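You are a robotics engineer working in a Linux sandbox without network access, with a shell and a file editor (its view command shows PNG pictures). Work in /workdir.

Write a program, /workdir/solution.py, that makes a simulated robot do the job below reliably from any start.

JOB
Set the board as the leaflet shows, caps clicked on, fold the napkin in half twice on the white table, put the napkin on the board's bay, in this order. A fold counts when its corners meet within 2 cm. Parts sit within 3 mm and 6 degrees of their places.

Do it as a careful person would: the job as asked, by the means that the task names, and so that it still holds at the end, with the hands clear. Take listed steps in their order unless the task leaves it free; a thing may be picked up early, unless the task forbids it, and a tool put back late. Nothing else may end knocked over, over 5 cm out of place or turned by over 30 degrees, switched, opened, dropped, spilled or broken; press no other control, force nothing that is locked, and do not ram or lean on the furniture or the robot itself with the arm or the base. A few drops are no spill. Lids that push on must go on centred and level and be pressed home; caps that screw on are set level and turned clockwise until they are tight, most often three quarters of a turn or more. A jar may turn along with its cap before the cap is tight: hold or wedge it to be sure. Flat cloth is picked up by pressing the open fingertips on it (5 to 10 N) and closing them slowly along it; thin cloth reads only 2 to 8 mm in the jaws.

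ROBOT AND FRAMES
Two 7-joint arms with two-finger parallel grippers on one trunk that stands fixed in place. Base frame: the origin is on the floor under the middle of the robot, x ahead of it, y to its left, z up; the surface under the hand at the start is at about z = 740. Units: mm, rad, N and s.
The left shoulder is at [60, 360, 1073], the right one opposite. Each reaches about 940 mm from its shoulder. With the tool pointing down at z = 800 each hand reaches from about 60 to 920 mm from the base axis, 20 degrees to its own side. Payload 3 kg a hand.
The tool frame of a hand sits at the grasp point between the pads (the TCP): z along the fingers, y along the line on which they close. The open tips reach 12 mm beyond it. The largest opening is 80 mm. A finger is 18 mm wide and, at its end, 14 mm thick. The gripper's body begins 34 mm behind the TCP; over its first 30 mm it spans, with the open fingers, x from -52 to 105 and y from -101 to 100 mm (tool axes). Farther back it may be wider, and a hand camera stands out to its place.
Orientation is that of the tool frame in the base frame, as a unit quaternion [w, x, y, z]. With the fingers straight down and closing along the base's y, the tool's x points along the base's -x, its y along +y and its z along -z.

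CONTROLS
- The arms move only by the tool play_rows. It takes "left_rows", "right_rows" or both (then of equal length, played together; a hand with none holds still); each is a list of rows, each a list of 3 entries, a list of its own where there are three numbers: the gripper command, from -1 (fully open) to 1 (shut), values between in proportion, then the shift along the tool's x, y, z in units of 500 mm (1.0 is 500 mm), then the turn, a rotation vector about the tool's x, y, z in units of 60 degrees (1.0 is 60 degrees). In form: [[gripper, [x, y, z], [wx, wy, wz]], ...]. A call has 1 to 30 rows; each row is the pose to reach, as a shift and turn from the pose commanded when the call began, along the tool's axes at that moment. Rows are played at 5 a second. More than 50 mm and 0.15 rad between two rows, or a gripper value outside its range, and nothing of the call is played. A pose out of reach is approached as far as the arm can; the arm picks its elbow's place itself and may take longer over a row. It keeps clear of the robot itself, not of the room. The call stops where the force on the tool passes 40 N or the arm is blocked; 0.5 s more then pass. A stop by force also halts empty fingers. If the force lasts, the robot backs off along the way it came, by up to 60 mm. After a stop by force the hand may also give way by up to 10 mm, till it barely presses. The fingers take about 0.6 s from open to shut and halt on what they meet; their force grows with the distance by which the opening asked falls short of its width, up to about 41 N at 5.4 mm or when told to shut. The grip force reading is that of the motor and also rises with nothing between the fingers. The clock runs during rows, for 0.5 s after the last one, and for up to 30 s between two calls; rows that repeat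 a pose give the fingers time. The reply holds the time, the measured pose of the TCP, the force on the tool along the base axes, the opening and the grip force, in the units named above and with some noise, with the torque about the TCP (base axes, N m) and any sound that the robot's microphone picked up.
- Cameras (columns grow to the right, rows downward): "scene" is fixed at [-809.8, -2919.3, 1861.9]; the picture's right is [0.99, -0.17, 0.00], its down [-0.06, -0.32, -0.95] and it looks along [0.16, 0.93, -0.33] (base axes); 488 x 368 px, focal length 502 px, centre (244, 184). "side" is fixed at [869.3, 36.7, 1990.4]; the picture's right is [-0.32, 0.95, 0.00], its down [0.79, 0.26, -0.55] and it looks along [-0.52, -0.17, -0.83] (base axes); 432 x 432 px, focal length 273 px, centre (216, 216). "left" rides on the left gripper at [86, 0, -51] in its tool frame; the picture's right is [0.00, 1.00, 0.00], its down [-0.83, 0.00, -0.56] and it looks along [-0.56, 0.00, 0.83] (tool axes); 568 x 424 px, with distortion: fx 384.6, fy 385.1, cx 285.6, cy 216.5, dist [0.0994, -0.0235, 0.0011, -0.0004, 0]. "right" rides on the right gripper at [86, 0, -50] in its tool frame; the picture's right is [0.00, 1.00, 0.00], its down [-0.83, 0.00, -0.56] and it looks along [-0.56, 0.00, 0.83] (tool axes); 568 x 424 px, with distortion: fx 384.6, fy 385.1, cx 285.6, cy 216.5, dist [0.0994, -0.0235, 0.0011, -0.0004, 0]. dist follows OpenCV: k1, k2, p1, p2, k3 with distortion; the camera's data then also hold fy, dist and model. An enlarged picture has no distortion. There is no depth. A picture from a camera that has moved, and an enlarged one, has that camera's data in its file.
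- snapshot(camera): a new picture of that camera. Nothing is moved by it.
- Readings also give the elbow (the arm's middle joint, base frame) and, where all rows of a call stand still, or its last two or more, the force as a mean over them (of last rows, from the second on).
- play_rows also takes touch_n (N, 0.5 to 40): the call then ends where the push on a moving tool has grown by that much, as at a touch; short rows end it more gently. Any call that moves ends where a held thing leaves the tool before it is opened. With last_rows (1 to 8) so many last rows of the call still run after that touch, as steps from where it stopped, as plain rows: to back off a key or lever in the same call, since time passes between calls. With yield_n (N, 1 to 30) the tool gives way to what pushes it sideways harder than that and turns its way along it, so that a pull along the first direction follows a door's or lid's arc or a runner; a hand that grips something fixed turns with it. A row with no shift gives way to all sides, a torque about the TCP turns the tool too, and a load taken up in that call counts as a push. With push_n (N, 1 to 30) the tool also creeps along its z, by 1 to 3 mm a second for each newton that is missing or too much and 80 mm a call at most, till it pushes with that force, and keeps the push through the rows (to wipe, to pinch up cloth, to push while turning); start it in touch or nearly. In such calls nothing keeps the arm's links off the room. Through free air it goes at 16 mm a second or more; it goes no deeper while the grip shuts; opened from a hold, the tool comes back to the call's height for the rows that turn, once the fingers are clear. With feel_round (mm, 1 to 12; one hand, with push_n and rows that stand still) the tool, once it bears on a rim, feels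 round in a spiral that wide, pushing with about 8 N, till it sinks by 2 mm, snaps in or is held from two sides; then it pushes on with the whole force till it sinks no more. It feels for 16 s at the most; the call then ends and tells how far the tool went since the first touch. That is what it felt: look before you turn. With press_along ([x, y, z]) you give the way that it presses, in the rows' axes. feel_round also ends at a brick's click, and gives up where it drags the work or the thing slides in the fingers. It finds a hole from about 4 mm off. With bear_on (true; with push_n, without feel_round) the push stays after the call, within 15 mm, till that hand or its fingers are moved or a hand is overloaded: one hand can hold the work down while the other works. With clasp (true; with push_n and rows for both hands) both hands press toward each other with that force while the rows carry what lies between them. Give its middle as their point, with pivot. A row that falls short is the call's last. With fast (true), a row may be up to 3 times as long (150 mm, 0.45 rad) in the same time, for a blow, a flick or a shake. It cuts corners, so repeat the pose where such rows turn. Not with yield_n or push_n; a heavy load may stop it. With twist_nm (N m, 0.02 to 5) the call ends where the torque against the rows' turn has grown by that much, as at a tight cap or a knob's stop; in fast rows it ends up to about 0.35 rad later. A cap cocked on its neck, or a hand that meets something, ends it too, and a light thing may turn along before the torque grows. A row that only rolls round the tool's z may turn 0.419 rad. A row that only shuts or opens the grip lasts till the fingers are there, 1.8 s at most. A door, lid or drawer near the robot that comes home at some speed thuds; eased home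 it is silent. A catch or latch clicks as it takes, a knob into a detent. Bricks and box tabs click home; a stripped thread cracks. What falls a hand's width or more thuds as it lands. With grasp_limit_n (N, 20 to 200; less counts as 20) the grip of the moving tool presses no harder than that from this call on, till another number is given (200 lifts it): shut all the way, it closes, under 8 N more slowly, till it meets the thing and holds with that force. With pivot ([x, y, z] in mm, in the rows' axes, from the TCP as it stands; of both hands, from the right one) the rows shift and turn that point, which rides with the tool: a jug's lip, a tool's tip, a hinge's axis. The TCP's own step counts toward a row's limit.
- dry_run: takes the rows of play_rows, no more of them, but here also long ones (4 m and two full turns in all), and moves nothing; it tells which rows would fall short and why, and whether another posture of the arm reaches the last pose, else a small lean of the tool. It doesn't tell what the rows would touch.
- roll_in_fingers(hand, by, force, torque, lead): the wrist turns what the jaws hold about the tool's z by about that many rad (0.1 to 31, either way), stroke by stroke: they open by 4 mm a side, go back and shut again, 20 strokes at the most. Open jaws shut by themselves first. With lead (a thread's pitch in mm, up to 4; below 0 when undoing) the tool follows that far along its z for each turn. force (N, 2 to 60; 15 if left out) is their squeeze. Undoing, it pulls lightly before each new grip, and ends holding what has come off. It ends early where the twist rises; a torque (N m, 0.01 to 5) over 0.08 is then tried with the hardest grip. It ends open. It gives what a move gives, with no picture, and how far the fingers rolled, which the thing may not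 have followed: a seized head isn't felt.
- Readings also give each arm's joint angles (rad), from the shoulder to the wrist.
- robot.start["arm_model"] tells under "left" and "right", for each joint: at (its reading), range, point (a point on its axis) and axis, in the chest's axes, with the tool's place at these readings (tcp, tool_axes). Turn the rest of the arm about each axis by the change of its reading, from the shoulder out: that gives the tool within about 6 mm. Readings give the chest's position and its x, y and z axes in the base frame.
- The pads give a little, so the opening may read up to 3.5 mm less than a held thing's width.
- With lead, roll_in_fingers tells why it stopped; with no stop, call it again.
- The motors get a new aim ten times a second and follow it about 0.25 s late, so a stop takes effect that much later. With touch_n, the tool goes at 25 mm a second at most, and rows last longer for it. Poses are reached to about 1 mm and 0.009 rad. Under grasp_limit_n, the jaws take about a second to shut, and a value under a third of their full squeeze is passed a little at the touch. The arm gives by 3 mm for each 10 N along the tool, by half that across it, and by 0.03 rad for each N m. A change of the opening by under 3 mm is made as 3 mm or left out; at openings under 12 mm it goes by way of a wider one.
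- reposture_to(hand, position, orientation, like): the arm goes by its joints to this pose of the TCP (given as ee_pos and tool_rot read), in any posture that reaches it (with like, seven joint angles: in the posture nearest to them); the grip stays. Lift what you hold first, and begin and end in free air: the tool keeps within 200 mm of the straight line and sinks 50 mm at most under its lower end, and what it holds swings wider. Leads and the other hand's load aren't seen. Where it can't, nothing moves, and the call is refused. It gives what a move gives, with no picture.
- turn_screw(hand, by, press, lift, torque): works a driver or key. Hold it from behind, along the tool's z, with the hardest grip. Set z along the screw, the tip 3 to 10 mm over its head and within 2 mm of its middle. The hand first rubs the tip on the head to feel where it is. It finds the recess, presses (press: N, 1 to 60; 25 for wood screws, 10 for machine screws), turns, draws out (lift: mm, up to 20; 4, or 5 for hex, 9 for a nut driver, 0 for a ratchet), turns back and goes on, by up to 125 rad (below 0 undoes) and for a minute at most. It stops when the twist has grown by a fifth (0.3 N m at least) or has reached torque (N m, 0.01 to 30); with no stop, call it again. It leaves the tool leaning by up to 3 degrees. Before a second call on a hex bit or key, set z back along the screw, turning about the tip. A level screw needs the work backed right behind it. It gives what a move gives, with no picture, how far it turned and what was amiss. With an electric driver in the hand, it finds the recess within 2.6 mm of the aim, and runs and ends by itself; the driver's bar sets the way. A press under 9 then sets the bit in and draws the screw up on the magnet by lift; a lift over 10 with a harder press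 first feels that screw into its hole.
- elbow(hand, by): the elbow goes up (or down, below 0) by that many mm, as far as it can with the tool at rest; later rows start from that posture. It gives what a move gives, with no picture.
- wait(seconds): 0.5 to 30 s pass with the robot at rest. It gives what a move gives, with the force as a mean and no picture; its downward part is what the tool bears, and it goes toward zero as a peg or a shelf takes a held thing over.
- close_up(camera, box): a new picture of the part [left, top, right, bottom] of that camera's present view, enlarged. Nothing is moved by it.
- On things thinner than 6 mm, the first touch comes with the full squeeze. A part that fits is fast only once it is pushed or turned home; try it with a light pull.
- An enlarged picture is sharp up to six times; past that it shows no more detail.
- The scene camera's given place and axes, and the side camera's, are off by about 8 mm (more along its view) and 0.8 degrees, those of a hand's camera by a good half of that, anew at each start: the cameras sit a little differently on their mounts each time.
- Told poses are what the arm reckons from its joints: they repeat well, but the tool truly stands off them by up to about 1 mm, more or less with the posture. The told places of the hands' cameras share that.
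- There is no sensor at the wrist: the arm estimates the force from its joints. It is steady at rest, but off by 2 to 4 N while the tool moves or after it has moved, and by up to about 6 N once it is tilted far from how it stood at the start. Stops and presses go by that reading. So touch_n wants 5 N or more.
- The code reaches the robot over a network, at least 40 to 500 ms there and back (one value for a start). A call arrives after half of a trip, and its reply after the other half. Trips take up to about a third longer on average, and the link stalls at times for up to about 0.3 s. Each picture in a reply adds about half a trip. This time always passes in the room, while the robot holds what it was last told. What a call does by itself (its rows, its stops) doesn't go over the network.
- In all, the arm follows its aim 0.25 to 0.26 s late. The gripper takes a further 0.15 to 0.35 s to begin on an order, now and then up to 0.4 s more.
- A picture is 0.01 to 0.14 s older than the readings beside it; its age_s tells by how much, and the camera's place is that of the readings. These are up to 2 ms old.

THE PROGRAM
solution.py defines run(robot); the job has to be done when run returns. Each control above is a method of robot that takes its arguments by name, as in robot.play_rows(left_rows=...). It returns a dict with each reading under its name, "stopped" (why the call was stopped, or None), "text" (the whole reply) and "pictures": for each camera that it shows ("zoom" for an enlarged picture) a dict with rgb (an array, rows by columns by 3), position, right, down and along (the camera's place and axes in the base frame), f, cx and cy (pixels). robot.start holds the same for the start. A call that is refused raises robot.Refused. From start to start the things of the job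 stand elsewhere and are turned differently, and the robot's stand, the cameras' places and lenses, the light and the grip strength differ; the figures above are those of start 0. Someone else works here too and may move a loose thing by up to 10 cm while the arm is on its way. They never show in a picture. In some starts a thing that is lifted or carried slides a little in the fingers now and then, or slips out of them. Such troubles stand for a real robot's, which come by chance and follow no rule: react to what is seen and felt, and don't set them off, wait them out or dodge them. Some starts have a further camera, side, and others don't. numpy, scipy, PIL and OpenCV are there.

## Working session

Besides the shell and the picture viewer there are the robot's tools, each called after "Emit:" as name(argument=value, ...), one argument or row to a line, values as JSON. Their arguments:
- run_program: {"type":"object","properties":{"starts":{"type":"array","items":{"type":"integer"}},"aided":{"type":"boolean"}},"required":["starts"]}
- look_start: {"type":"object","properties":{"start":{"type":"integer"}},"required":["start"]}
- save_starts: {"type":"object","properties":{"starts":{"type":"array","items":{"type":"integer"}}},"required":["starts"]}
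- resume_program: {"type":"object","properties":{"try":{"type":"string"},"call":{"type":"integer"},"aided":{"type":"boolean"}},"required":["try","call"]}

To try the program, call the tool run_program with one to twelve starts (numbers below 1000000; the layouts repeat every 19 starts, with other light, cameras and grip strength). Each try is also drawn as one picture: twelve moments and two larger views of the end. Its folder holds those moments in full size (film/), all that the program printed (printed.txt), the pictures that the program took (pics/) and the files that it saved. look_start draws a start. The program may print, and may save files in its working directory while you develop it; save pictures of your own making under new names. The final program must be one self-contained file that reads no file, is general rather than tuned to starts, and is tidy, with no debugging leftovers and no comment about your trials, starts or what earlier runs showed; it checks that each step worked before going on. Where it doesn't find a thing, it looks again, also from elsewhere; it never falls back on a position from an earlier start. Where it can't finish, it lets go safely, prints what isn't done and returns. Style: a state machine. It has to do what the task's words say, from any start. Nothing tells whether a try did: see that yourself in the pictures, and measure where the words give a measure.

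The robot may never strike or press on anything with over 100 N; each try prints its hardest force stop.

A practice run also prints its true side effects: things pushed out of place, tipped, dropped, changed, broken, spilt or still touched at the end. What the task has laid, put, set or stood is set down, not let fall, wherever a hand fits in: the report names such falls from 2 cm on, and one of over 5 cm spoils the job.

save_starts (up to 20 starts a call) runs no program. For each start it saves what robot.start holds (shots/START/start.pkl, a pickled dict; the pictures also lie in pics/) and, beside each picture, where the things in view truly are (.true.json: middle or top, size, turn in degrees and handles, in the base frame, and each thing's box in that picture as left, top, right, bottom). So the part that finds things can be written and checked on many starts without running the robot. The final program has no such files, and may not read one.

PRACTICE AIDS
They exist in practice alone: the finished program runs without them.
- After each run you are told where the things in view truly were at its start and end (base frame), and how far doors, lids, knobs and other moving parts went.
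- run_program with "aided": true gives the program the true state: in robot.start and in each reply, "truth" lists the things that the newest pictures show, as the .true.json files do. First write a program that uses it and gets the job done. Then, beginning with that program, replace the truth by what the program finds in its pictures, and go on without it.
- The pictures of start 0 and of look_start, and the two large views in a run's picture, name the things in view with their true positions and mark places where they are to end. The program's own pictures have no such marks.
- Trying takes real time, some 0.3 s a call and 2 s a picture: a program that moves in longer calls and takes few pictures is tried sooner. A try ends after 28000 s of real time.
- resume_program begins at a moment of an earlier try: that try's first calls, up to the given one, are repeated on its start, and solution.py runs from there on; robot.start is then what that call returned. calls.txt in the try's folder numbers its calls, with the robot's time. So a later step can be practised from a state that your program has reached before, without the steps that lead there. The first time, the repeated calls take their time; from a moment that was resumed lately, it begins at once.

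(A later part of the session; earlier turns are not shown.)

```bash
cd /workdir; cat src/00_head.py src/10_arms.py
```

```text
"""Set a martini board as its leaflet shows, fold a napkin twice and lay it in the board's bay.

Lengths are in mm and angles in degrees, in the robot's base frame unless said otherwise.
"""
from collections import Counter
from dataclasses import dataclass
from functools import lru_cache

import cv2
import numpy as np
from scipy.optimize import least_squares
from scipy.spatial.transform import Rotation

TABLE = 740.0
UP = np.array([0.0, 0.0, 1.0])


def vec(*values):
    return np.array(values, float)


def norm(v):
    return np.linalg.norm(v, axis=-1)


def unit(v):
    return v / np.maximum(norm(v), 1e-9)[..., None]


def turn(axis, degrees):
    return Rotation.from_euler(axis, degrees, degrees=True).as_matrix()


def heading(v):
    return float(np.degrees(np.arctan2(v[1], v[0])))


def level(degrees):
    """The level unit vector with that heading."""
    return turn("z", degrees)[:, 0]


def circle(axis, radius):
    """Points on a circle round an axis through the origin."""
    return radius * np.array([level(angle)[:2] for angle in range(0, 360, 20)]) @ np.linalg.svd(axis[None])[2][1:]


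def grid(*axes):
    return np.stack(np.meshgrid(*axes, indexing="ij"), -1).reshape(-1, len(axes))


def span(reach, step):
    return np.arange(-reach, reach + step / 2, step)


class Failed(Exception):
    """A step did not work."""


# ---------------------------------------------------------------- the arms
#
# A pose is (x, y, z, yaw, tilt, roll) of the grasp point. With all angles zero the fingers point
# down and close along y, the camera towards the robot; a positive tilt lowers the camera.

HANDS = ("right", "left")
SHOULDERS = {"right": vec(60, -360, 1073), "left": vec(60, 360, 1073)}
YAW_RANGE = {"right": (-105, 190), "left": (-190, 105)}     # from the arm's own heading
PARKED = {"right": vec(420, -580, 1040, 0, 0, 0), "left": vec(420, 580, 1040, 0, 0, 0)}
DOWN = np.diag([-1.0, 1.0, -1.0])
CAMERA = vec(86, 0, -50)
CAMERA_SLANT = 34.0
OPEN = 80.0
STRETCH = (215.0, 712.0)


class Dropped(Failed):
    """What the hand held has left it."""


def pose_of(point, yaw=0.0, tilt=0.0, roll=0.0):
    return vec(*point, yaw, tilt, roll)


def axes_of(pose):
    return Rotation.from_euler("ZYX", [pose[3], -pose[4], pose[5]], degrees=True).as_matrix() @ DOWN


def shifted(pose, shift):
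    return pose + vec(*shift, 0, 0, 0)


def at_height(pose, z):
    return vec(*pose[:2], z, *pose[3:])


def other(hand):
    return HANDS[1 - HANDS.index(hand)]


def arm_heading(hand, point):
    return heading(point[:2] - SHOULDERS[hand][:2])


def stretch(hand, pose):
    """The distance from the shoulder to the wrist."""
    fingers = axes_of(pose)[:, 2]
    flange = pose[:3] - 207 * fingers - SHOULDERS[hand]
    along = flange @ fingers
    return float(np.hypot(along, norm(flange - along * fingers) - 88))


def strain(hand, pose, margin):
    """By how much the arm is stretched or folded too far, with a margin."""
    length = stretch(hand, pose)
    return max(0.0, length + margin - STRETCH[1], STRETCH[0] + margin - length)


def within_reach(hand, pose):
    """The pose, drawn back towards the shoulder as far as the arm's length demands."""
    return shifted(pose, -1.1 * max(0.0, stretch(hand, pose) - STRETCH[1]) * level(arm_heading(hand, pose)))


def camera_pose(point, height, yaw, tilt):
    """The pose in which the hand's camera looks at a point from that height over it."""
    eye = point + height * (UP - np.tan(np.radians(CAMERA_SLANT + tilt - 4)) * level(yaw))
    return pose_of(eye - axes_of(pose_of(eye, yaw, tilt)) @ CAMERA, yaw, tilt)


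def nearer_hand(point):
    return "left" if point[1] > 0 else "right"


def free_yaws(hand, point):
    return arm_heading(hand, point) + np.arange(*YAW_RANGE[hand], 5)


def in_steps(starts, paths, step, swing=7.5):
    """Cut paths of equally many poses into equally many rows; also tells each row's goal."""
    fine, goals, last = {hand: [] for hand in paths}, [], dict(starts)
    for i in range(len(next(iter(paths.values())))):
        changes = {hand: path[i] - last[hand] for hand, path in paths.items()}
        count = int(np.ceil(max(max(norm(c[:3]) / step, norm(c[3:]) / swing, 0.1) for c in changes.values())))
        for hand, change in changes.items():
            fine[hand] += [last[hand] + change * (k + 1) / count for k in range(count)]
            last[hand] = paths[hand][i]
        goals += [i] * count
    return fine, goals


class Arms:
    """The robot's controls in terms of poses."""

    def __init__(self, robot):
        self.robot = robot
        self.reading = robot.start
        self.yaws = {hand: 0.0 for hand in HANDS}
        self.openings = {hand: OPEN for hand in HANDS}
        self.clicked = False

    def pose(self, hand):
        w, x, y, z = self.reading[f"{hand}_tool_rot"]
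        axes = Rotation.from_quat([x, y, z, w]).as_matrix()
        yaw, pitch, roll = Rotation.from_matrix(axes @ DOWN).as_euler("ZYX", degrees=True)
        self.yaws[hand] += (yaw - self.yaws[hand] + 180) % 360 - 180
        return pose_of(self.reading[f"{hand}_ee_pos"], self.yaws[hand], -pitch, roll)

    def width(self, hand):
        return self.reading[f"{hand}_grip_width"]

    def squeeze(self, hand):
        return self.reading[f"{hand}_gripper_force"]

    def twist(self, hand):
        """How far the upper arm or the forearm is turned; they drift, and in the end run out of range."""
        joints = self.reading[f"{hand}_joint angles"]
        return max(abs(joints[2]), abs(joints[4]))

    def untwist(self, hand, pose):
        """Go to a pose by the joints, into the arm's plain posture."""
        x, y, z, w = Rotation.from_matrix(axes_of(pose)).as_quat().tolist()
        self.reading = self.robot.reposture_to(hand=hand, position=pose[:3].tolist(), orientation=[w, x, y, z],
                                               like=[0, -0.3, 0, 2.5, 0, 1, 0])
        self.yaws[hand] = pose[3]

    def rows(self, hand, poses, openings=None):
        now = self.pose(hand)
        axes = axes_of(now)
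        openings = [self.openings[hand]] * len(poses) if openings is None else openings
        return [[float(1 - 2 * opening / OPEN), (axes.T @ (pose[:3] - now[:3]) / 500).tolist(),
                 (Rotation.from_matrix(axes.T @ axes_of(pose)).as_rotvec() / np.radians(60)).tolist()]
                for pose, opening in zip(poses, openings)]

    def play(self, rows, **options):
        """Play rows for some hands; returns why they stopped, or an empty text."""
        self.reading = self.robot.play_rows(**{f"{hand}_rows": r for hand, r in rows.items()}, **options)
        self.clicked |= any(sound in str(self.reading.get("heard")) for sound in ("snap", "click"))
        return self.reading["stopped"] or ""

    def follow(self, paths, step=45.0, cloth=False, **options):
        """Move the hands through their lists of poses together; returns whether a touch ended it."""
        for _ in range(40):
            fine, goals = in_steps({hand: self.pose(hand) for hand in paths}, paths, step)
            count = min(len(goals), 24)
            stop = self.play({hand: self.rows(hand, poses[:count]) for hand, poses in fine.items()}, **options)
            if "left the tool" in stop:
                if not cloth:
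                    raise Dropped("it slipped out of the fingers")
                hand = next(iter(paths))
                count = int(np.argmin(norm(np.array(fine[hand][:count])[:, :3] - self.pose(hand)[:3]))) + 1
            elif "passed its limit" in stop or "blocked" in stop:
                raise Failed(f"the arm met something ({stop})")
            elif stop:
                return True
            elif "out of reach" in self.reading["text"]:
                for hand, poses in fine.items():
                    miss = self.pose(hand) - poses[count - 1]
                    if norm(miss[:3]) > 8 or norm(miss[3:]) > 5:
                        raise Failed(f"the {hand} hand cannot reach its goal")
            if count == len(goals):
                return False
            paths = {hand: path[goals[count]:] for hand, path in paths.items()}
        raise Failed("the move does not come to its end")

    def move(self, hand, *poses, **options):
        return self.follow({hand: poses}, **options)

    def grip(self, hands, *openings, **options):
        """Open or shut the fingers through the given openings, with the hands at rest."""
        hands = [hands] if isinstance(hands, str) else hands
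        rows = [[float(1 - 2 * opening / OPEN), [0, 0, 0], [0, 0, 0]] for opening in openings]
        self.openings.update({hand: openings[-1] for hand in hands})
        return self.play({hand: rows for hand in hands}, **options)

    def grip_pushing(self, hands, force, *openings):
        """The same while pushing down; it is taken up again where a jolt has stopped it."""
        for _ in range(4):
            if "passed its limit" not in self.grip(hands, *openings, push_n=force, grasp_limit_n=200):
                return

    def settle(self, hand):
        self.grip(hand, *[self.openings[hand]] * 2)

    def shift(self, hand, shift, **options):
        return self.move(hand, shifted(self.pose(hand), shift), **options)

    def can_follow(self, hand, poses):
        coarse = in_steps({hand: self.pose(hand)}, {hand: poses}, 400, 80)[0][hand]
        try:
            return "short" not in self.robot.dry_run(**{f"{hand}_rows": self.rows(hand, coarse)})["text"]
        except self.robot.Refused:
            return False

    def picture(self, hand):
        return self.robot.snapshot(camera=hand)["pictures"][hand]
```

```bash
cd /workdir; cat src/70_work.py; cat src/50_room.py; cat h_var.py; cat h_mix.py
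```

```text
# ---------------------------------------------------------------- the workplace

class Workplace:
    """What is known of the table, and the states that find it out. A state returns the next state."""

    def __init__(self, robot):
        self.arms = Arms(robot)
        self.mounts = {hand: np.zeros(7) for hand in HANDS}
        self.whites = {}
        self.board = None
        self.surveyed = False
        self.overviews = []     # the hands and their views from which the things on the table are found
        self.fixed = []         # what stands about and is no part of the job
        self.places = {}        # where each part is known to be
        self.lost = {}          # where each missing part was last
        self.home = []          # the parts that are in their places
        self.napkin = None
        self.tries = Counter()

    def seat_of(self, part):
        """Where the part belongs."""
        if not part.host:
            return Place(on_board(self.board, *RECESSES[part.name][:2], part.seat_z), UP)
        foot = self.seat_of(PARTS[part.host]).foot
        if part.host in self.home:
            foot = foot + (self.places[part.host].foot - foot) * (1.0 if part.click_force else 0.5)
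        return Place(vec(*foot[:2], part.seat_z), UP)

    def obstacles(self, without=None, seated=()):
        """All that is in the way, or will be once some more parts are seated."""
        found = [Obstacle(vec(0, 0), TABLE, radius=5000, caution=0.5)] + self.fixed
        if self.board is not None:
            found += board_obstacles(self.board)
        if self.napkin:
            found.append(Obstacle(self.napkin.middle, TABLE + 35, self.napkin.size / 2, self.napkin.angle))
        for name, place in (self.places | {part.name: self.seat_of(part) for part in seated}).items():
            if name != without:
                found += part_obstacles(PARTS[name], place)
        return found + [Obstacle(point, BOARD_TOP + PARTS[name].height, radius=130)
                        for name, point in self.lost.items() if name != without and name not in self.places]

    def park(self, hand):
        arms, goal = self.arms, PARKED[hand]
        if norm(arms.pose(hand)[:2] - goal[:2]) > 30:
            way = route(hand, arms.pose(hand), goal, hand_points(OPEN), self.obstacles(), 0)
            way = [within_reach(hand, pose) for pose in way]
            if arms.twist(hand) < 1.4 or arms.can_follow(hand, way):
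                arms.move(hand, *way)
            else:
                heights = [at_height(arms.pose(hand), z) for z in np.arange(goal[2], TABLE + 190, -25)]
                arms.move(hand, next((pose for pose in heights if arms.can_follow(hand, [pose])), heights[-1]))
                arms.untwist(hand, goal)
        if arms.twist(hand) > 0.7:
            arms.untwist(hand, goal)

    def make_room(self, hand):
        """Get the other hand out of the way, and this arm out of a twisted posture."""
        self.park(other(hand))
        if self.arms.twist(hand) > 1.4:
            self.park(hand)

    def travel(self, hand, goal):
        """Take the empty hand up as far as need be, across, and down to the goal."""
        self.make_room(hand)
        self.arms.openings[hand] = OPEN
        way = route(hand, self.arms.pose(hand), goal, hand_points(OPEN), self.obstacles(), 0)
        self.arms.move(hand, *[within_reach(hand, pose) for pose in way + [goal]])

    def view(self, hand):
        return View(self.arms.picture(hand), self.mounts[hand])

    def look_from(self, hand, pose):
        self.travel(hand, pose)
        self.arms.settle(hand)
        return self.view(hand)

    def look(self, hand, point, height, yaw=0.0, tilt=-25):
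        """A picture of a point of the table from that height, with the nearest tilt that the arm can reach."""
        poses = [camera_pose(vec(*point[:2], TABLE), height, yaw, angle) for angle in range(-25, 26, 5)]
        return self.look_from(hand, min(poses, key=lambda pose: strain(hand, pose, 30) + abs(pose[4] - tilt) / 100))

    def find_board(self):
        arms = self.arms
        for hand in HANDS:
            arms.move(hand, at_height(arms.pose(hand), max(arms.pose(hand)[2], 1060)))
        arms.follow({hand: [at_height(PARKED[hand], 1080)] for hand in HANDS})
        self.overviews = []
        for points in ([(450, -150), (690, -100)], [(450, 200), (690, 200)], [(450, -450), (690, -450)]):
            for point in points:
                self.overviews.append((nearer_hand(point), self.look(nearer_hand(point), point, 440)))
            views = [view for _, view in self.overviews]
            rough, score = search_board(views)
            if score > 0.35 and fit_mount(views[-2:], rough)[2] > 0.5:
                self.board = rough
                return self.calibrate
        raise Failed("the board is not to be seen")

    def calibrate(self):
        """Find how each hand's camera sits, from pictures of the board taken from all round."""
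        for hand, side in (("left", 1), ("right", -1)):
            middle = on_board(self.board, -30, 40 * side, TABLE + 190)
            views = [self.look(hand, on_board(self.board, -60, 30 * side), 380)]
            for angle in (-130, -40, 50):
                views.append(self.look_from(hand, pose_of(middle, arm_heading(hand, middle) + side * angle)))
            views.append(self.look(hand, on_board(self.board, 70, 0), 290))
            board, mount, share = fit_mount(views, self.board)
            if share < 0.55:
                raise Failed(f"the {hand} camera does not agree with the board")
            self.board, self.mounts[hand] = board, mount
            self.whites[hand] = table_colour(views, board)
            self.overviews += [(hand, view) for view in views]
        for hand, view in self.overviews:
            view.remount(self.mounts[hand])
        return self.survey

    def search_area(self):
        return self.board[0] + np.arange(-230, 400, 1.5), self.board[1] + np.arange(-255, 640, 1.5)

    def survey(self):
        """Find the loose parts and what else stands on the table."""
        hands, views = [], []
        for name in self.home:
            self.places[name] = self.seat_of(PARTS[name])
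        rounds = [[("right", -70, -120), ("right", 160, -120), ("right", 190, 60),
                   ("left", 180, 220), ("left", 160, 440), ("left", -70, 320)],
                  [("left", 60, 330), ("left", 280, 330), ("left", -100, 500), ("left", 250, 560),
                   ("right", 40, -220), ("right", 280, -200), ("right", -160, -220)]]
        for stops, height in zip(rounds, (420, 370)):
            for hand, x, y in stops:
                hands.append(hand)
                views.append(self.look(hand, on_board(self.board, x, y), height))
                self.overviews.append((hand, views[-1]))
            if all([self.spot(part) for part in PARTS.values() if part.name not in self.home]):
                break
        whites = [self.whites[hand] for hand in hands]
        xs, ys = self.search_area()
        foot, spare = leaflet_foot(views, self.board), 6
        if foot is None:
            farthest = [p.foot[0] + 45 for p in self.places.values() if abs(p.foot[1] - self.board[1] - 25) < 200]
            foot, spare = vec(max([self.board[0] + 200, *farthest]), self.board[1] + 55, 0), 55
        bottles = Obstacle(on_board(self.board, 0, -800), TABLE + 108, (600, 490), self.board[2])
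        neighbour = leaflet_obstacle(vec(*on_board(self.board, 295, -520)[:2], 0), 5)
        self.fixed = [leaflet_obstacle(foot, spare), neighbour, bottles]
        self.fixed += coloured_obstacles(views, whites, "green", xs, ys, TABLE + 35, 3000)
        self.fixed += coloured_obstacles(views, whites, "black", xs[xs > self.board[0] - 190],
                                         ys[ys > self.board[1] + 110], TABLE + 12, 2000)
        self.surveyed = True
        return self.choose

    def spot(self, part):
        """Note where a loose part stands: where a picture shows its colours and most pictures its contour."""
        hints, found = [], []
        for hand, view in self.overviews:
            if view.eye[2] > TABLE + 330:
                hints += [(score, foot) for score, foot in sightings(view, self.whites[hand], part, *self.search_area())
                          if (abs(in_board_axes(self.board, foot)) > BOARD_HALF + 5).any()
                          and not self.taken(view, part, Place(foot, UP))]
        for score, foot in sorted(hints, key=lambda hint: -hint[0]):
            if len(found) < 8 and all(norm(foot - known) > 8 for _, known in found):
                ends = np.array([foot, foot + part.height * UP])
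                fits = sorted((fit_place(view, part, foot, reach=3.6, finest=0.6)[1] for _, view in self.overviews
                               if view.shows(view.project(ends)).all()), reverse=True)
                found.append((np.sqrt(score) * np.mean(fits[:max(2, int(0.6 * len(fits)))] or 0), foot))
        score, foot = max(found, key=lambda guess: guess[0], default=(0, None))
        if score > (0.1 if part.clear else 0.18):
            self.places[part.name] = Place(foot, UP)
        return part.name in self.places

    def taken(self, view, part, place):
        """Whether what shows at that place is the atomiser's gilt top rather than the cap."""
        if part.name != "cap" or "atomiser" not in self.places:
            return False
        top = self.places["atomiser"].point(68)
        return norm(view.project(place.point(part.height / 2)) - view.project(top)) < 16 * view.scale(top)

    def lose(self, part, near):
        self.places.pop(part.name, None)
        self.lost[part.name] = near


# ---------------------------------------------------------------- keeping clear

LEAFLET_WIDTH = 420.0
MARGIN = 27.0       # kept on the way; it also covers a part that slides down in the fingers


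@dataclass
class Obstacle:
    """An upright oblong with rounded corners; with no size of its own it is a cylinder, with a slope a tent."""
    middle: np.ndarray
    top: float
    half: tuple = (0.0, 0.0)
    angle: float = 0.0
    radius: float = 0.0
    caution: float = 1.0    # the share of the usual margin that is kept from it
    slope: float = 0.0

    def gaps(self, points):
        """How far the points lie beside it, and how far above it."""
        local = abs((points[..., :2] - self.middle[:2]) @ turn("z", self.angle)[:2, :2])
        out = local - self.half
        beside = norm(np.maximum(out, 0)) + np.minimum(out.max(-1), 0) - self.radius
        return beside, points[..., 2] - self.top + self.slope * local[..., 0]

    def distance(self, points):
        beside, above = self.gaps(points)
        return np.maximum(beside, above / np.hypot(1, self.slope)) / self.caution

    def lift(self, points):
        """How far each point must rise to pass it safely."""
        beside, above = self.gaps(points)
        rise = np.minimum(MARGIN * np.hypot(1, self.slope) - above, self.top + MARGIN - points[..., 2])
        return np.where(beside < MARGIN * self.caution, rise, -np.inf)


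def board_obstacles(board):
    blocks = [(0, 0, BAY_FLOOR, BOARD_HALF), (99, 0, BOARD_TOP, (68.5, 105)), (-164, 0, BOARD_TOP, (4, 105)),
              (0, 101, BOARD_TOP, (167, 4)), (0, -101, BOARD_TOP, (167, 4))]
    return [Obstacle(on_board(board, x, y), top, half, board[2], caution=0.5) for x, y, top, half in blocks]


def part_obstacles(part, place):
    """Cylinders that hold a part; if it stands, one for each stretch of it that is wider than all above."""
    if not place.upright:
        points = [place.point(height) for height in np.linspace(0, part.height, 5)]
        return [Obstacle(point, point[2] + part.radius, radius=part.radius) for point in points]
    found, widest = [], 0.0
    for (r0, _), (r1, top) in reversed(list(zip(part.profile, part.profile[1:]))):
        if max(r0, r1) > widest:
            widest = max(r0, r1)
            found.append(Obstacle(place.foot, place.foot[2] + top, radius=widest))
    return found


def hand_points(opening):
    """Points on the gripper's fingers, body, camera and wrist, in the tool's axes."""
    points = [grid([-9, 0, 9], vec(-1, 1) * (opening / 2 + out), [z])
              for z, thick in ((12, 14), (-5, 14), (-22, 26)) for out in (2, thick)]
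    points += [grid([-half, 0, half], span(101, 101 / 8), [z]) for z, half in ((-34, 20), (-60, 26), (-95, 31))]
    points += [grid([-52, -38], [-17, 0, 17], [-42, -78]), grid([74, 91, 108], [-13, 0, 13], [-43, -78]),
               grid([40, 57], [0], [-75]), grid([0], [-95, 95], [-120, -155])]
    points += [55 * level(angle)[None] + vec(0, 0, z) for angle in range(0, 360, 30) for z in (-105, -170, -240)]
    return np.concatenate(points)


def clearance(points, obstacles):
    """The least distance from the obstacles of each set of points (the last axis but one)."""
    return np.min([obstacle.distance(points).min(-1) for obstacle in obstacles], 0)


def carried(points, poses):
    """Points in the tool's axes, at each of the poses."""
    return np.array([pose[:3] + points @ axes_of(pose).T for pose in poses])


def route(hand, start, goal, points, obstacles, slope):
    """Poses that take the hand over the obstacles as low as is safe, climbing no steeper than slope."""
    routes = []
    for back in (0, 60, 130):
        corners = [shifted(pose, (-back, 0, 0)) for pose in (start, goal)] if back else []
        poses = np.array([start] + in_steps({hand: start}, {hand: corners + [goal]}, 19)[0][hand])
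        placed = carried(points, poses)
        least = poses[:, 2] + np.max([obstacle.lift(placed).max(-1) for obstacle in obstacles], 0)
        least[[0, -1]] = np.maximum(least[[0, -1]], (start[2], goal[2]))
        way = np.r_[0, np.cumsum(norm(np.diff(poses[:, :2], axis=0)))]
        poses[:, 2] = (least - slope * abs(way[:, None] - way)).max(1)
        routes.append((poses[:, 2].max() + 0.6 * back + 20 * max(strain(hand, pose, 0) for pose in poses), poses))
    poses = min(routes, key=lambda way: way[0])[1]
    bends = [i for i in range(1, len(poses) - 1) if norm(poses[i - 1] - 2 * poses[i] + poses[i + 1]) > 0.5]
    return [poses[0], *poses[bends], poses[-1], goal]


def coloured_obstacles(views, whites, colour, xs, ys, top, least_area):
    """Low things of one colour lying on the table, each as an oblong."""
    votes, seen = 0.0, 0.0
    for view, white in zip(views, whites):
        mask, valid = view.flat(colour_mask(view, white, colour), xs, ys, (TABLE + top) / 2)
        votes, seen = votes + mask * valid, seen + valid
    step = xs[1] - xs[0]
    mask = cv2.morphologyEx(np.uint8(votes > 0.6 * seen), cv2.MORPH_OPEN, np.ones((int(16 / step),) * 2))
    obstacles = []
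    for outline in cv2.findContours(mask, cv2.RETR_EXTERNAL, cv2.CHAIN_APPROX_NONE)[0]:
        if cv2.contourArea(outline) * step ** 2 > least_area:
            middle, size, angle = cv2.minAreaRect(np.float32(np.c_[xs[outline[:, 0, 1]], ys[outline[:, 0, 0]]]))
            obstacles.append(Obstacle(vec(*middle), top, tuple(vec(*size) / 2), angle))
    return obstacles


def leaflet_foot(views, board):
    """The middle and heading of the long dark line on which the leaflet stands behind the board, or None."""
    step = 2.0
    xs, ys = board[0] + np.arange(100, 560, step), board[1] + span(460, step)
    votes, seen = 0.0, 0.0
    for view in views:
        shade = np.log(cv2.GaussianBlur(view.rgb.mean(2), (0, 0), 0.7) + 10)
        lines = cv2.morphologyEx(shade, cv2.MORPH_BLACKHAT, np.ones((7, 7)))
        lines, valid = view.flat(cv2.dilate(np.tanh(5 * lines), np.ones((3, 3))), xs, ys, TABLE + 1)
        votes, seen = votes + lines * valid, seen + valid
    lines = np.float32(votes / np.maximum(seen, 1))
    angles, aheads, asides = span(16, 0.5), np.arange(BOARD_HALF[0] + 10, 440, step), span(440, step)
    local = grid(aheads, asides).reshape(len(aheads), len(asides), 2)
    cells = ((board[:2] + local @ turn("z", angle)[:2, :2].T - vec(xs[0], ys[0])) / step for angle in angles)
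    scores = np.array([cv2.blur(sample(lines, cell[..., ::-1]), (int(LEAFLET_WIDTH / step) + 1, 1)) for cell in cells])
    scores[:, 6:] -= scores[:, :-6].copy()
    scores[:, :6] = scores[:, :, abs(asides - 50) > 120] = 0
    by_distance = scores.max((0, 2))
    if by_distance.max() < 0.15:
        return None
    nearest = int(np.argmax(by_distance > 0.75 * by_distance.max()))
    k, i, j = np.unravel_index(scores[:, nearest:nearest + 4].argmax(), scores[:, nearest:nearest + 4].shape)
    return vec(*on_board(vec(*board[:2], angles[k]), *local[nearest + i, j])[:2], angles[k])


def leaflet_obstacle(foot, spare):
    """A leaflet is a tent that leans back from its foot."""
    middle = vec(*foot[:2], 0) + 96 * level(foot[2])
    return Obstacle(middle, TABLE + 275, (100, LEAFLET_WIDTH / 2 + spare), foot[2], slope=2.75)


BASE = dict()
VAR = {1010: dict(mode='full', until='cap'), -1: dict(mode='full', until='cap')}
B0 = 950
VAR[B0 + 1] = dict(mode='glass', inject='glass', tip=-45, far=60)
VAR[B0 + 0] = dict(mode='glass', inject='glass', tip=35, far=60)
VAR[B0 + 16] = dict(mode='glass', inject='glass', tip=-45, far=100)
VAR[B0 + 11] = dict(mode='glass', inject='glass', tip=-45, far=200)
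def HOOK(job):
    var = dict(VAR.get(variant(), {})); log('PARAM', var); mode = var.pop('mode', 'cloth')
    job.P = {**BASE, **var}
    if 'until' in job.P:
        inspect0 = job.inspect
        def inspect():
            n = inspect0()
            return None if job.part.name == job.P['until'] else n
        job.inspect = inspect
    if mode == 'full': return
    if mode == 'cloth':
        def survey():
            job.home = list(PARTS); job.surveyed = True
            B = job.board
            job.fixed = [leaflet_obstacle(vec(B[0] + 240, B[1] + 25, 0), 12), Obstacle(on_board(B, 0, -600), TABLE + 112, (600, 480), B[2]), Obstacle(on_board(B, 300, 300), TABLE + 112, (150, 400), B[2])]
            return job.look_at_napkin
        job.survey = survey
        job.check_board = lambda: None
        real = job.drag_into_bay
        if job.P.get('dummy'): job.P['y'] = 310
        def drag_into_bay():
            if job.tries['dummy'] >= job.P.get('dummy', 0): return real()
            log('STATE dummy'); job.tries['dummy'] += 1
            if job.tries['dummy'] >= job.P['dummy']: job.P['y'] = 250
            arms = job.arms; start = arms.pose('left'); back = level(job.board[2] + 90); start[5] = 0
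            job.probe('pinched')
            arms.move('left', at_height(shifted(start, -8 * back), job.P['z']), step=8, cloth=True)
            end = shifted(start, -75 * back)
            arms.move('left', at_height(shifted(end, 25 * back), job.P['z']), step=10, cloth=True)
            arms.move('left', at_height(end, TABLE + 19), step=6, cloth=True)
            arms.grip('left', 18, 26, 26); arms.shift('left', 80 * UP, step=20)
            return job.expect(job.napkin.middle - 60 * back, job.napkin.angle, NAPKIN / 2)
        job.drag_into_bay = drag_into_bay
        recover = job.recover
        job.recover = lambda: recover() if job.tries['trouble'] < 5 else None
        return
    if 'inject' in job.P:
        carry0 = job.carry
        def carry():
            if job.part.name != job.P['inject'] or job.tries['injected']: return carry0()
            job.tries['injected'] = 1; arms = job.arms; hand = job.plan.hand; log('STATE inject')
            way = route(hand, arms.pose(hand), job.over_goal(job.depth() + MARGIN), job.bulk(), job.obstacles(), 0.8)
            fine = in_steps({hand: arms.pose(hand)}, {hand: way}, 10)[0][hand]
            k = next((i for i, p in enumerate(fine) if norm((p - fine[0])[:2]) > job.P.get('far', 40)), len(fine) - 1)
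            arms.move(hand, *fine[:k + 1], step=20)
            p = arms.pose(hand); p[2] += 8; p[3] += job.P.get('swing', 0); arms.move(hand, p); p[4] += job.P.get('tip', 30)
            arms.move(hand, p); arms.grip(hand, 80, 80); arms.grip(hand, 0, 0)
            raise Dropped('injected')
        job.carry = carry
    if 'off' in job.P:
        seat0 = job.seat_of
        def seat_of(part):
            p = seat0(part)
            if part.name == 'carafe' and 'carafe' not in job.home: p.foot[:2] += job.P['off']
            return p
        job.seat_of = seat_of
    survey0 = job.survey
    def survey():
        n = survey0(); job.home = [p for p in PARTS if p not in mode.split()]
        return n
    job.survey = survey
    job.check_board = lambda: None
    recover = job.recover
    job.recover = lambda: recover() if job.tries['trouble'] < 5 else None
```

```bash
cd /workdir; cat debug.py; cat cs.py; cat build.sh; ls runs | tail -15
```

```text
# ---- development only
import builtins, pickle, time, traceback, os, re
np.set_printoptions(suppress=True, precision=1, linewidth=220)
def log(*a):
    with open('log.txt', 'a') as f: builtins.print(*a, file=f)
def variant():
    m = re.search(r'start(\d+)', os.getcwd()); return int(m.group(1)) if m else -1
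class Spy:
    def __init__(s, r): s.r = r; s.start = r.start; s.Refused = r.Refused; s.n = 0; s.t0 = time.time(); s.job = None; s.truth = {}; s.state = ''
    def __getattr__(s, name):
        def call(**k):
            o = getattr(s.r, name)(**k)
            T = {t['name']: t for t in o.get('truth', [])}; s.truth.update(T)
            if name in ('snapshot', 'close_up'):
                s.n += 1; j = s.job
                o['state'] = {a: b for a, b in j.arms.reading.items() if a not in ('pictures', 'truth', 'text')}; o['cam'] = k['camera']
                o['job'] = dict(state=s.state, mounts=j.mounts, whites=j.whites, board=j.board, places={k: (v.foot, v.axis) for k, v in j.places.items()}, held=j.held and (j.held.foot, j.held.axis), part=j.part and j.part.name, poses={h: j.arms.pose(h) for h in HANDS})
                pickle.dump(o, open('snap%03d.pkl' % s.n, 'wb')); t = T.get(FULL.get(j.part and j.part.name))
                log('  SHOT', s.n, k['camera'], s.state, *([t['centre'], 'tilt', t.get('tilt')] if t else []), *([np.int32(T['napkin']['own_corners']).tolist()] if 'napkin' in T and len(j.home) >= 7 else []))
            elif name == 'dry_run':
                if 'every row' not in o['text']: log('  dry', o['text'][:200])
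            else:
                hs = [h for h in HANDS if h + '_rows' in k or k.get('hand') == h]
                log('  t=%.1f' % o['time'], [len(k.get(h + '_rows', [])) for h in hs][:1], {a: b for a, b in k.items() if 'rows' not in a} or '', *[f"{h[0]} {o[h+'_ee_pos']} F={o[h+'_contact_force']} T={o[h+'_torque']} w={o[h+'_grip_width']} gf={o[h+'_gripper_force']}" for h in hs], *(['STOP ' + o['stopped']] if o['stopped'] else []))
                for l in o['text'].split('\n'):
                    if not l.startswith(('time', 'left_', 'right_', 'chest', 'right joints', 'left joints', 'stopped', 'stops so')): log('     >', l)
            return o
        return call
FULL = {'cup': 'copper cup', 'carafe': 'small carafe', 'stopper': 'carafe stopper', 'glass': 'small martini glass', 'dish': 'olive dish', 'atomiser': 'vermouth atomiser', 'cap': 'atomiser cap'}
STATES = re.findall(r'return self\.(\w+)\n', SOURCE) + ['find_board', 'recover', 'finish', 'check_board', 'look_at_napkin', 'choose']
def wrap(name):
    f = getattr(Job, name)
    def g(self):
        spy = self.arms.robot; spy.state = name
        log('STATE', name, self.part.name if self.part else '', 't=%.0f real=%.0f' % (self.arms.reading['time'], time.time() - spy.t0))
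        try: n = f(self)
        except Exception as e:
            log('FAIL', name, repr(e), [self.arms.width(h) for h in HANDS] if 'pinch' in name else '')
            if not isinstance(e, Failed): log(traceback.format_exc())
            raise
        if name.startswith('pinch'): log('NOTE', name, [self.arms.width(h) for h in HANDS] if 'middle' in name else self.arms.width('left'))
        if name == 'look_at_napkin' and self.napkin: k = self.napkin; log('NOTE', name, k.middle[:2], '%.1f' % k.angle, k.size, '%.2f' % (k.area / k.size.prod()))
        if name == 'calibrate': log('NOTE', self.board, {h: m.round() for h, m in self.mounts.items()})
        if name == 'survey': log('NOTE', {k: np.int32(v.foot[:2].round()).tolist() for k, v in self.places.items()}, [(o.middle[:2].round().tolist(), np.round(o.half).tolist(), round(o.angle)) for o in self.fixed[:1] + self.fixed[3:]])
        if name == 'choose' and n.__name__ == 'approach': log('NOTE', self.part.name, self.plan.hand, self.plan.pick[:5], self.plan.put[:5], self.plan.final, '%.0f' % self.plan.cost)
        return n
    g.__name__ = name; setattr(Job, name, g)
for _n in set(STATES):
    if callable(getattr(Job, _n, None)): wrap(_n)
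def watch(owner, name, tell):
    f = owner[name] if isinstance(owner, dict) else getattr(owner, name)
    def g(*a, **k):
        r = f(*a, **k); t = tell(r, *a)
        if t: log('NOTE', name, *t)
        return r
    owner.__setitem__(name, g) if isinstance(owner, dict) else setattr(owner, name, g)
watch(globals(), 'scan', lambda r, views, white, part, *a: [part.name] + [x for s, p in r[:3] for x in ('%.2f' % s, p.point(part.height / 2), p.axis)])
watch(Job, 'refresh', lambda r, self, part, view, reach: [part.name, r, self.places[part.name].foot, '%.2f' % match(view, part, self.places[part.name].foot, self.places[part.name].axis, np.zeros((1, 3)), 0.2)[0]])
watch(Job, 'measure_hold', lambda r, self, *a: [self.part.name, 'shift', self.held.foot - self.gripped.foot, 'swing', np.degrees(self.held.axis - self.gripped.axis), 'board', self.board])
watch(Job, 'has_sunk', lambda r, self: [self.part.name, r, (self.arms.pose(self.plan.hand) - self.over_goal(0))[:3]])
def run(robot):
    spy = Spy(robot); spy.job = Job(spy)
    try: HOOK(spy.job); spy.job.run()
    except Exception: log(traceback.format_exc()); builtins.print(traceback.format_exc()[-500:])
def HOOK(job): pass
# cloth summary: python cs.py RUN [-v]
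import sys,glob,re,numpy as np
for d in sorted(glob.glob('runs/'+sys.argv[1]+'*')):
    out=[]; par=''; prev=''; cur=''; fresh=False
    for l in open(d+'/log.txt'):
        if l.startswith('PARAM'): par=l[6:].strip().replace("'",'').replace(': ','=').replace(' ','')
        elif l.startswith('STATE'): prev,cur=cur,l.split()[1]; fresh=True
        elif l.startswith('PROBE'): prev=l.split()[1]; fresh=2
        elif l.startswith('  SHOT') and '[[' in l and (cur=='look_at_napkin' and fresh or fresh==2):
            fresh=False
            C=np.array(eval(l[l.index('[['):l.index(']]')+2]))
            sp=max(np.linalg.norm(a-b) for a in C for b in C)
            if sp>300: continue
            if sp>200: sp=min(max(np.linalg.norm(C[0]-C[3]),np.linalg.norm(C[1]-C[2])),max(np.linalg.norm(C[0]-C[1]),np.linalg.norm(C[3]-C[2]))); out.append('%s:%d'%(prev[:4],sp)); continue
            out.append('%s:%d'%(prev[:4],sp)+(str((C-C[2])[[0,1,3],:2].tolist()).replace(' ','').replace('],[',' ')[1:-1] if '-v' in sys.argv else ''))
        elif l.startswith('NOTE pinch'): out.append('w='+(l[l.index('['):].strip().replace(' ','') if 'middle' in l else l.split()[-1]))
        elif l.startswith('FAIL'): out.append('X'+l[l.index("')")+2:].strip().replace(' ','') if 'did not take' in l else 'FAIL('+l[l.index('(')+2:][:36].strip()+')')
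        elif 'STOP' in l and 'push on a moving' not in l and ('pinch' in cur or 'fold' in cur or 'napkin' in cur or 'drag' in cur): out.append('!'+('L' if 'left the' in l else 'F' if 'its limit' in l else l[l.index('STOP'):][:40].strip()))
    n=int(d.split('start')[1]); print(n,'L%d'%(n%19),par,' '.join(out))
#!/bin/bash
# build.sh final | build.sh [hook files]
cd /workdir; cat src/*.py > core.py
if [ "$1" = final ]; then cp core.py solution.py; else
python - "$@" <<'P'
import sys,re
s=open('core.py').read(); names=''.join('return self.%s\n'%n for n in set(re.findall(r'return self\.(\w+)\n',s)))
open('solution.py','w').write(s+'\nSOURCE = %r\n'%names+open('debug.py').read()+''.join(open(f).read() for f in sys.argv[1:]))
P
fi; python -c "import solution"
050_start961
050_start966
051_start1026
051_start1028
051_start1029
051_start1030
051_start1031
051_start1033
051_start1034
051_start1037
051_start1038
051_start1040
051_start1042
051_start1044
x022_start253
```

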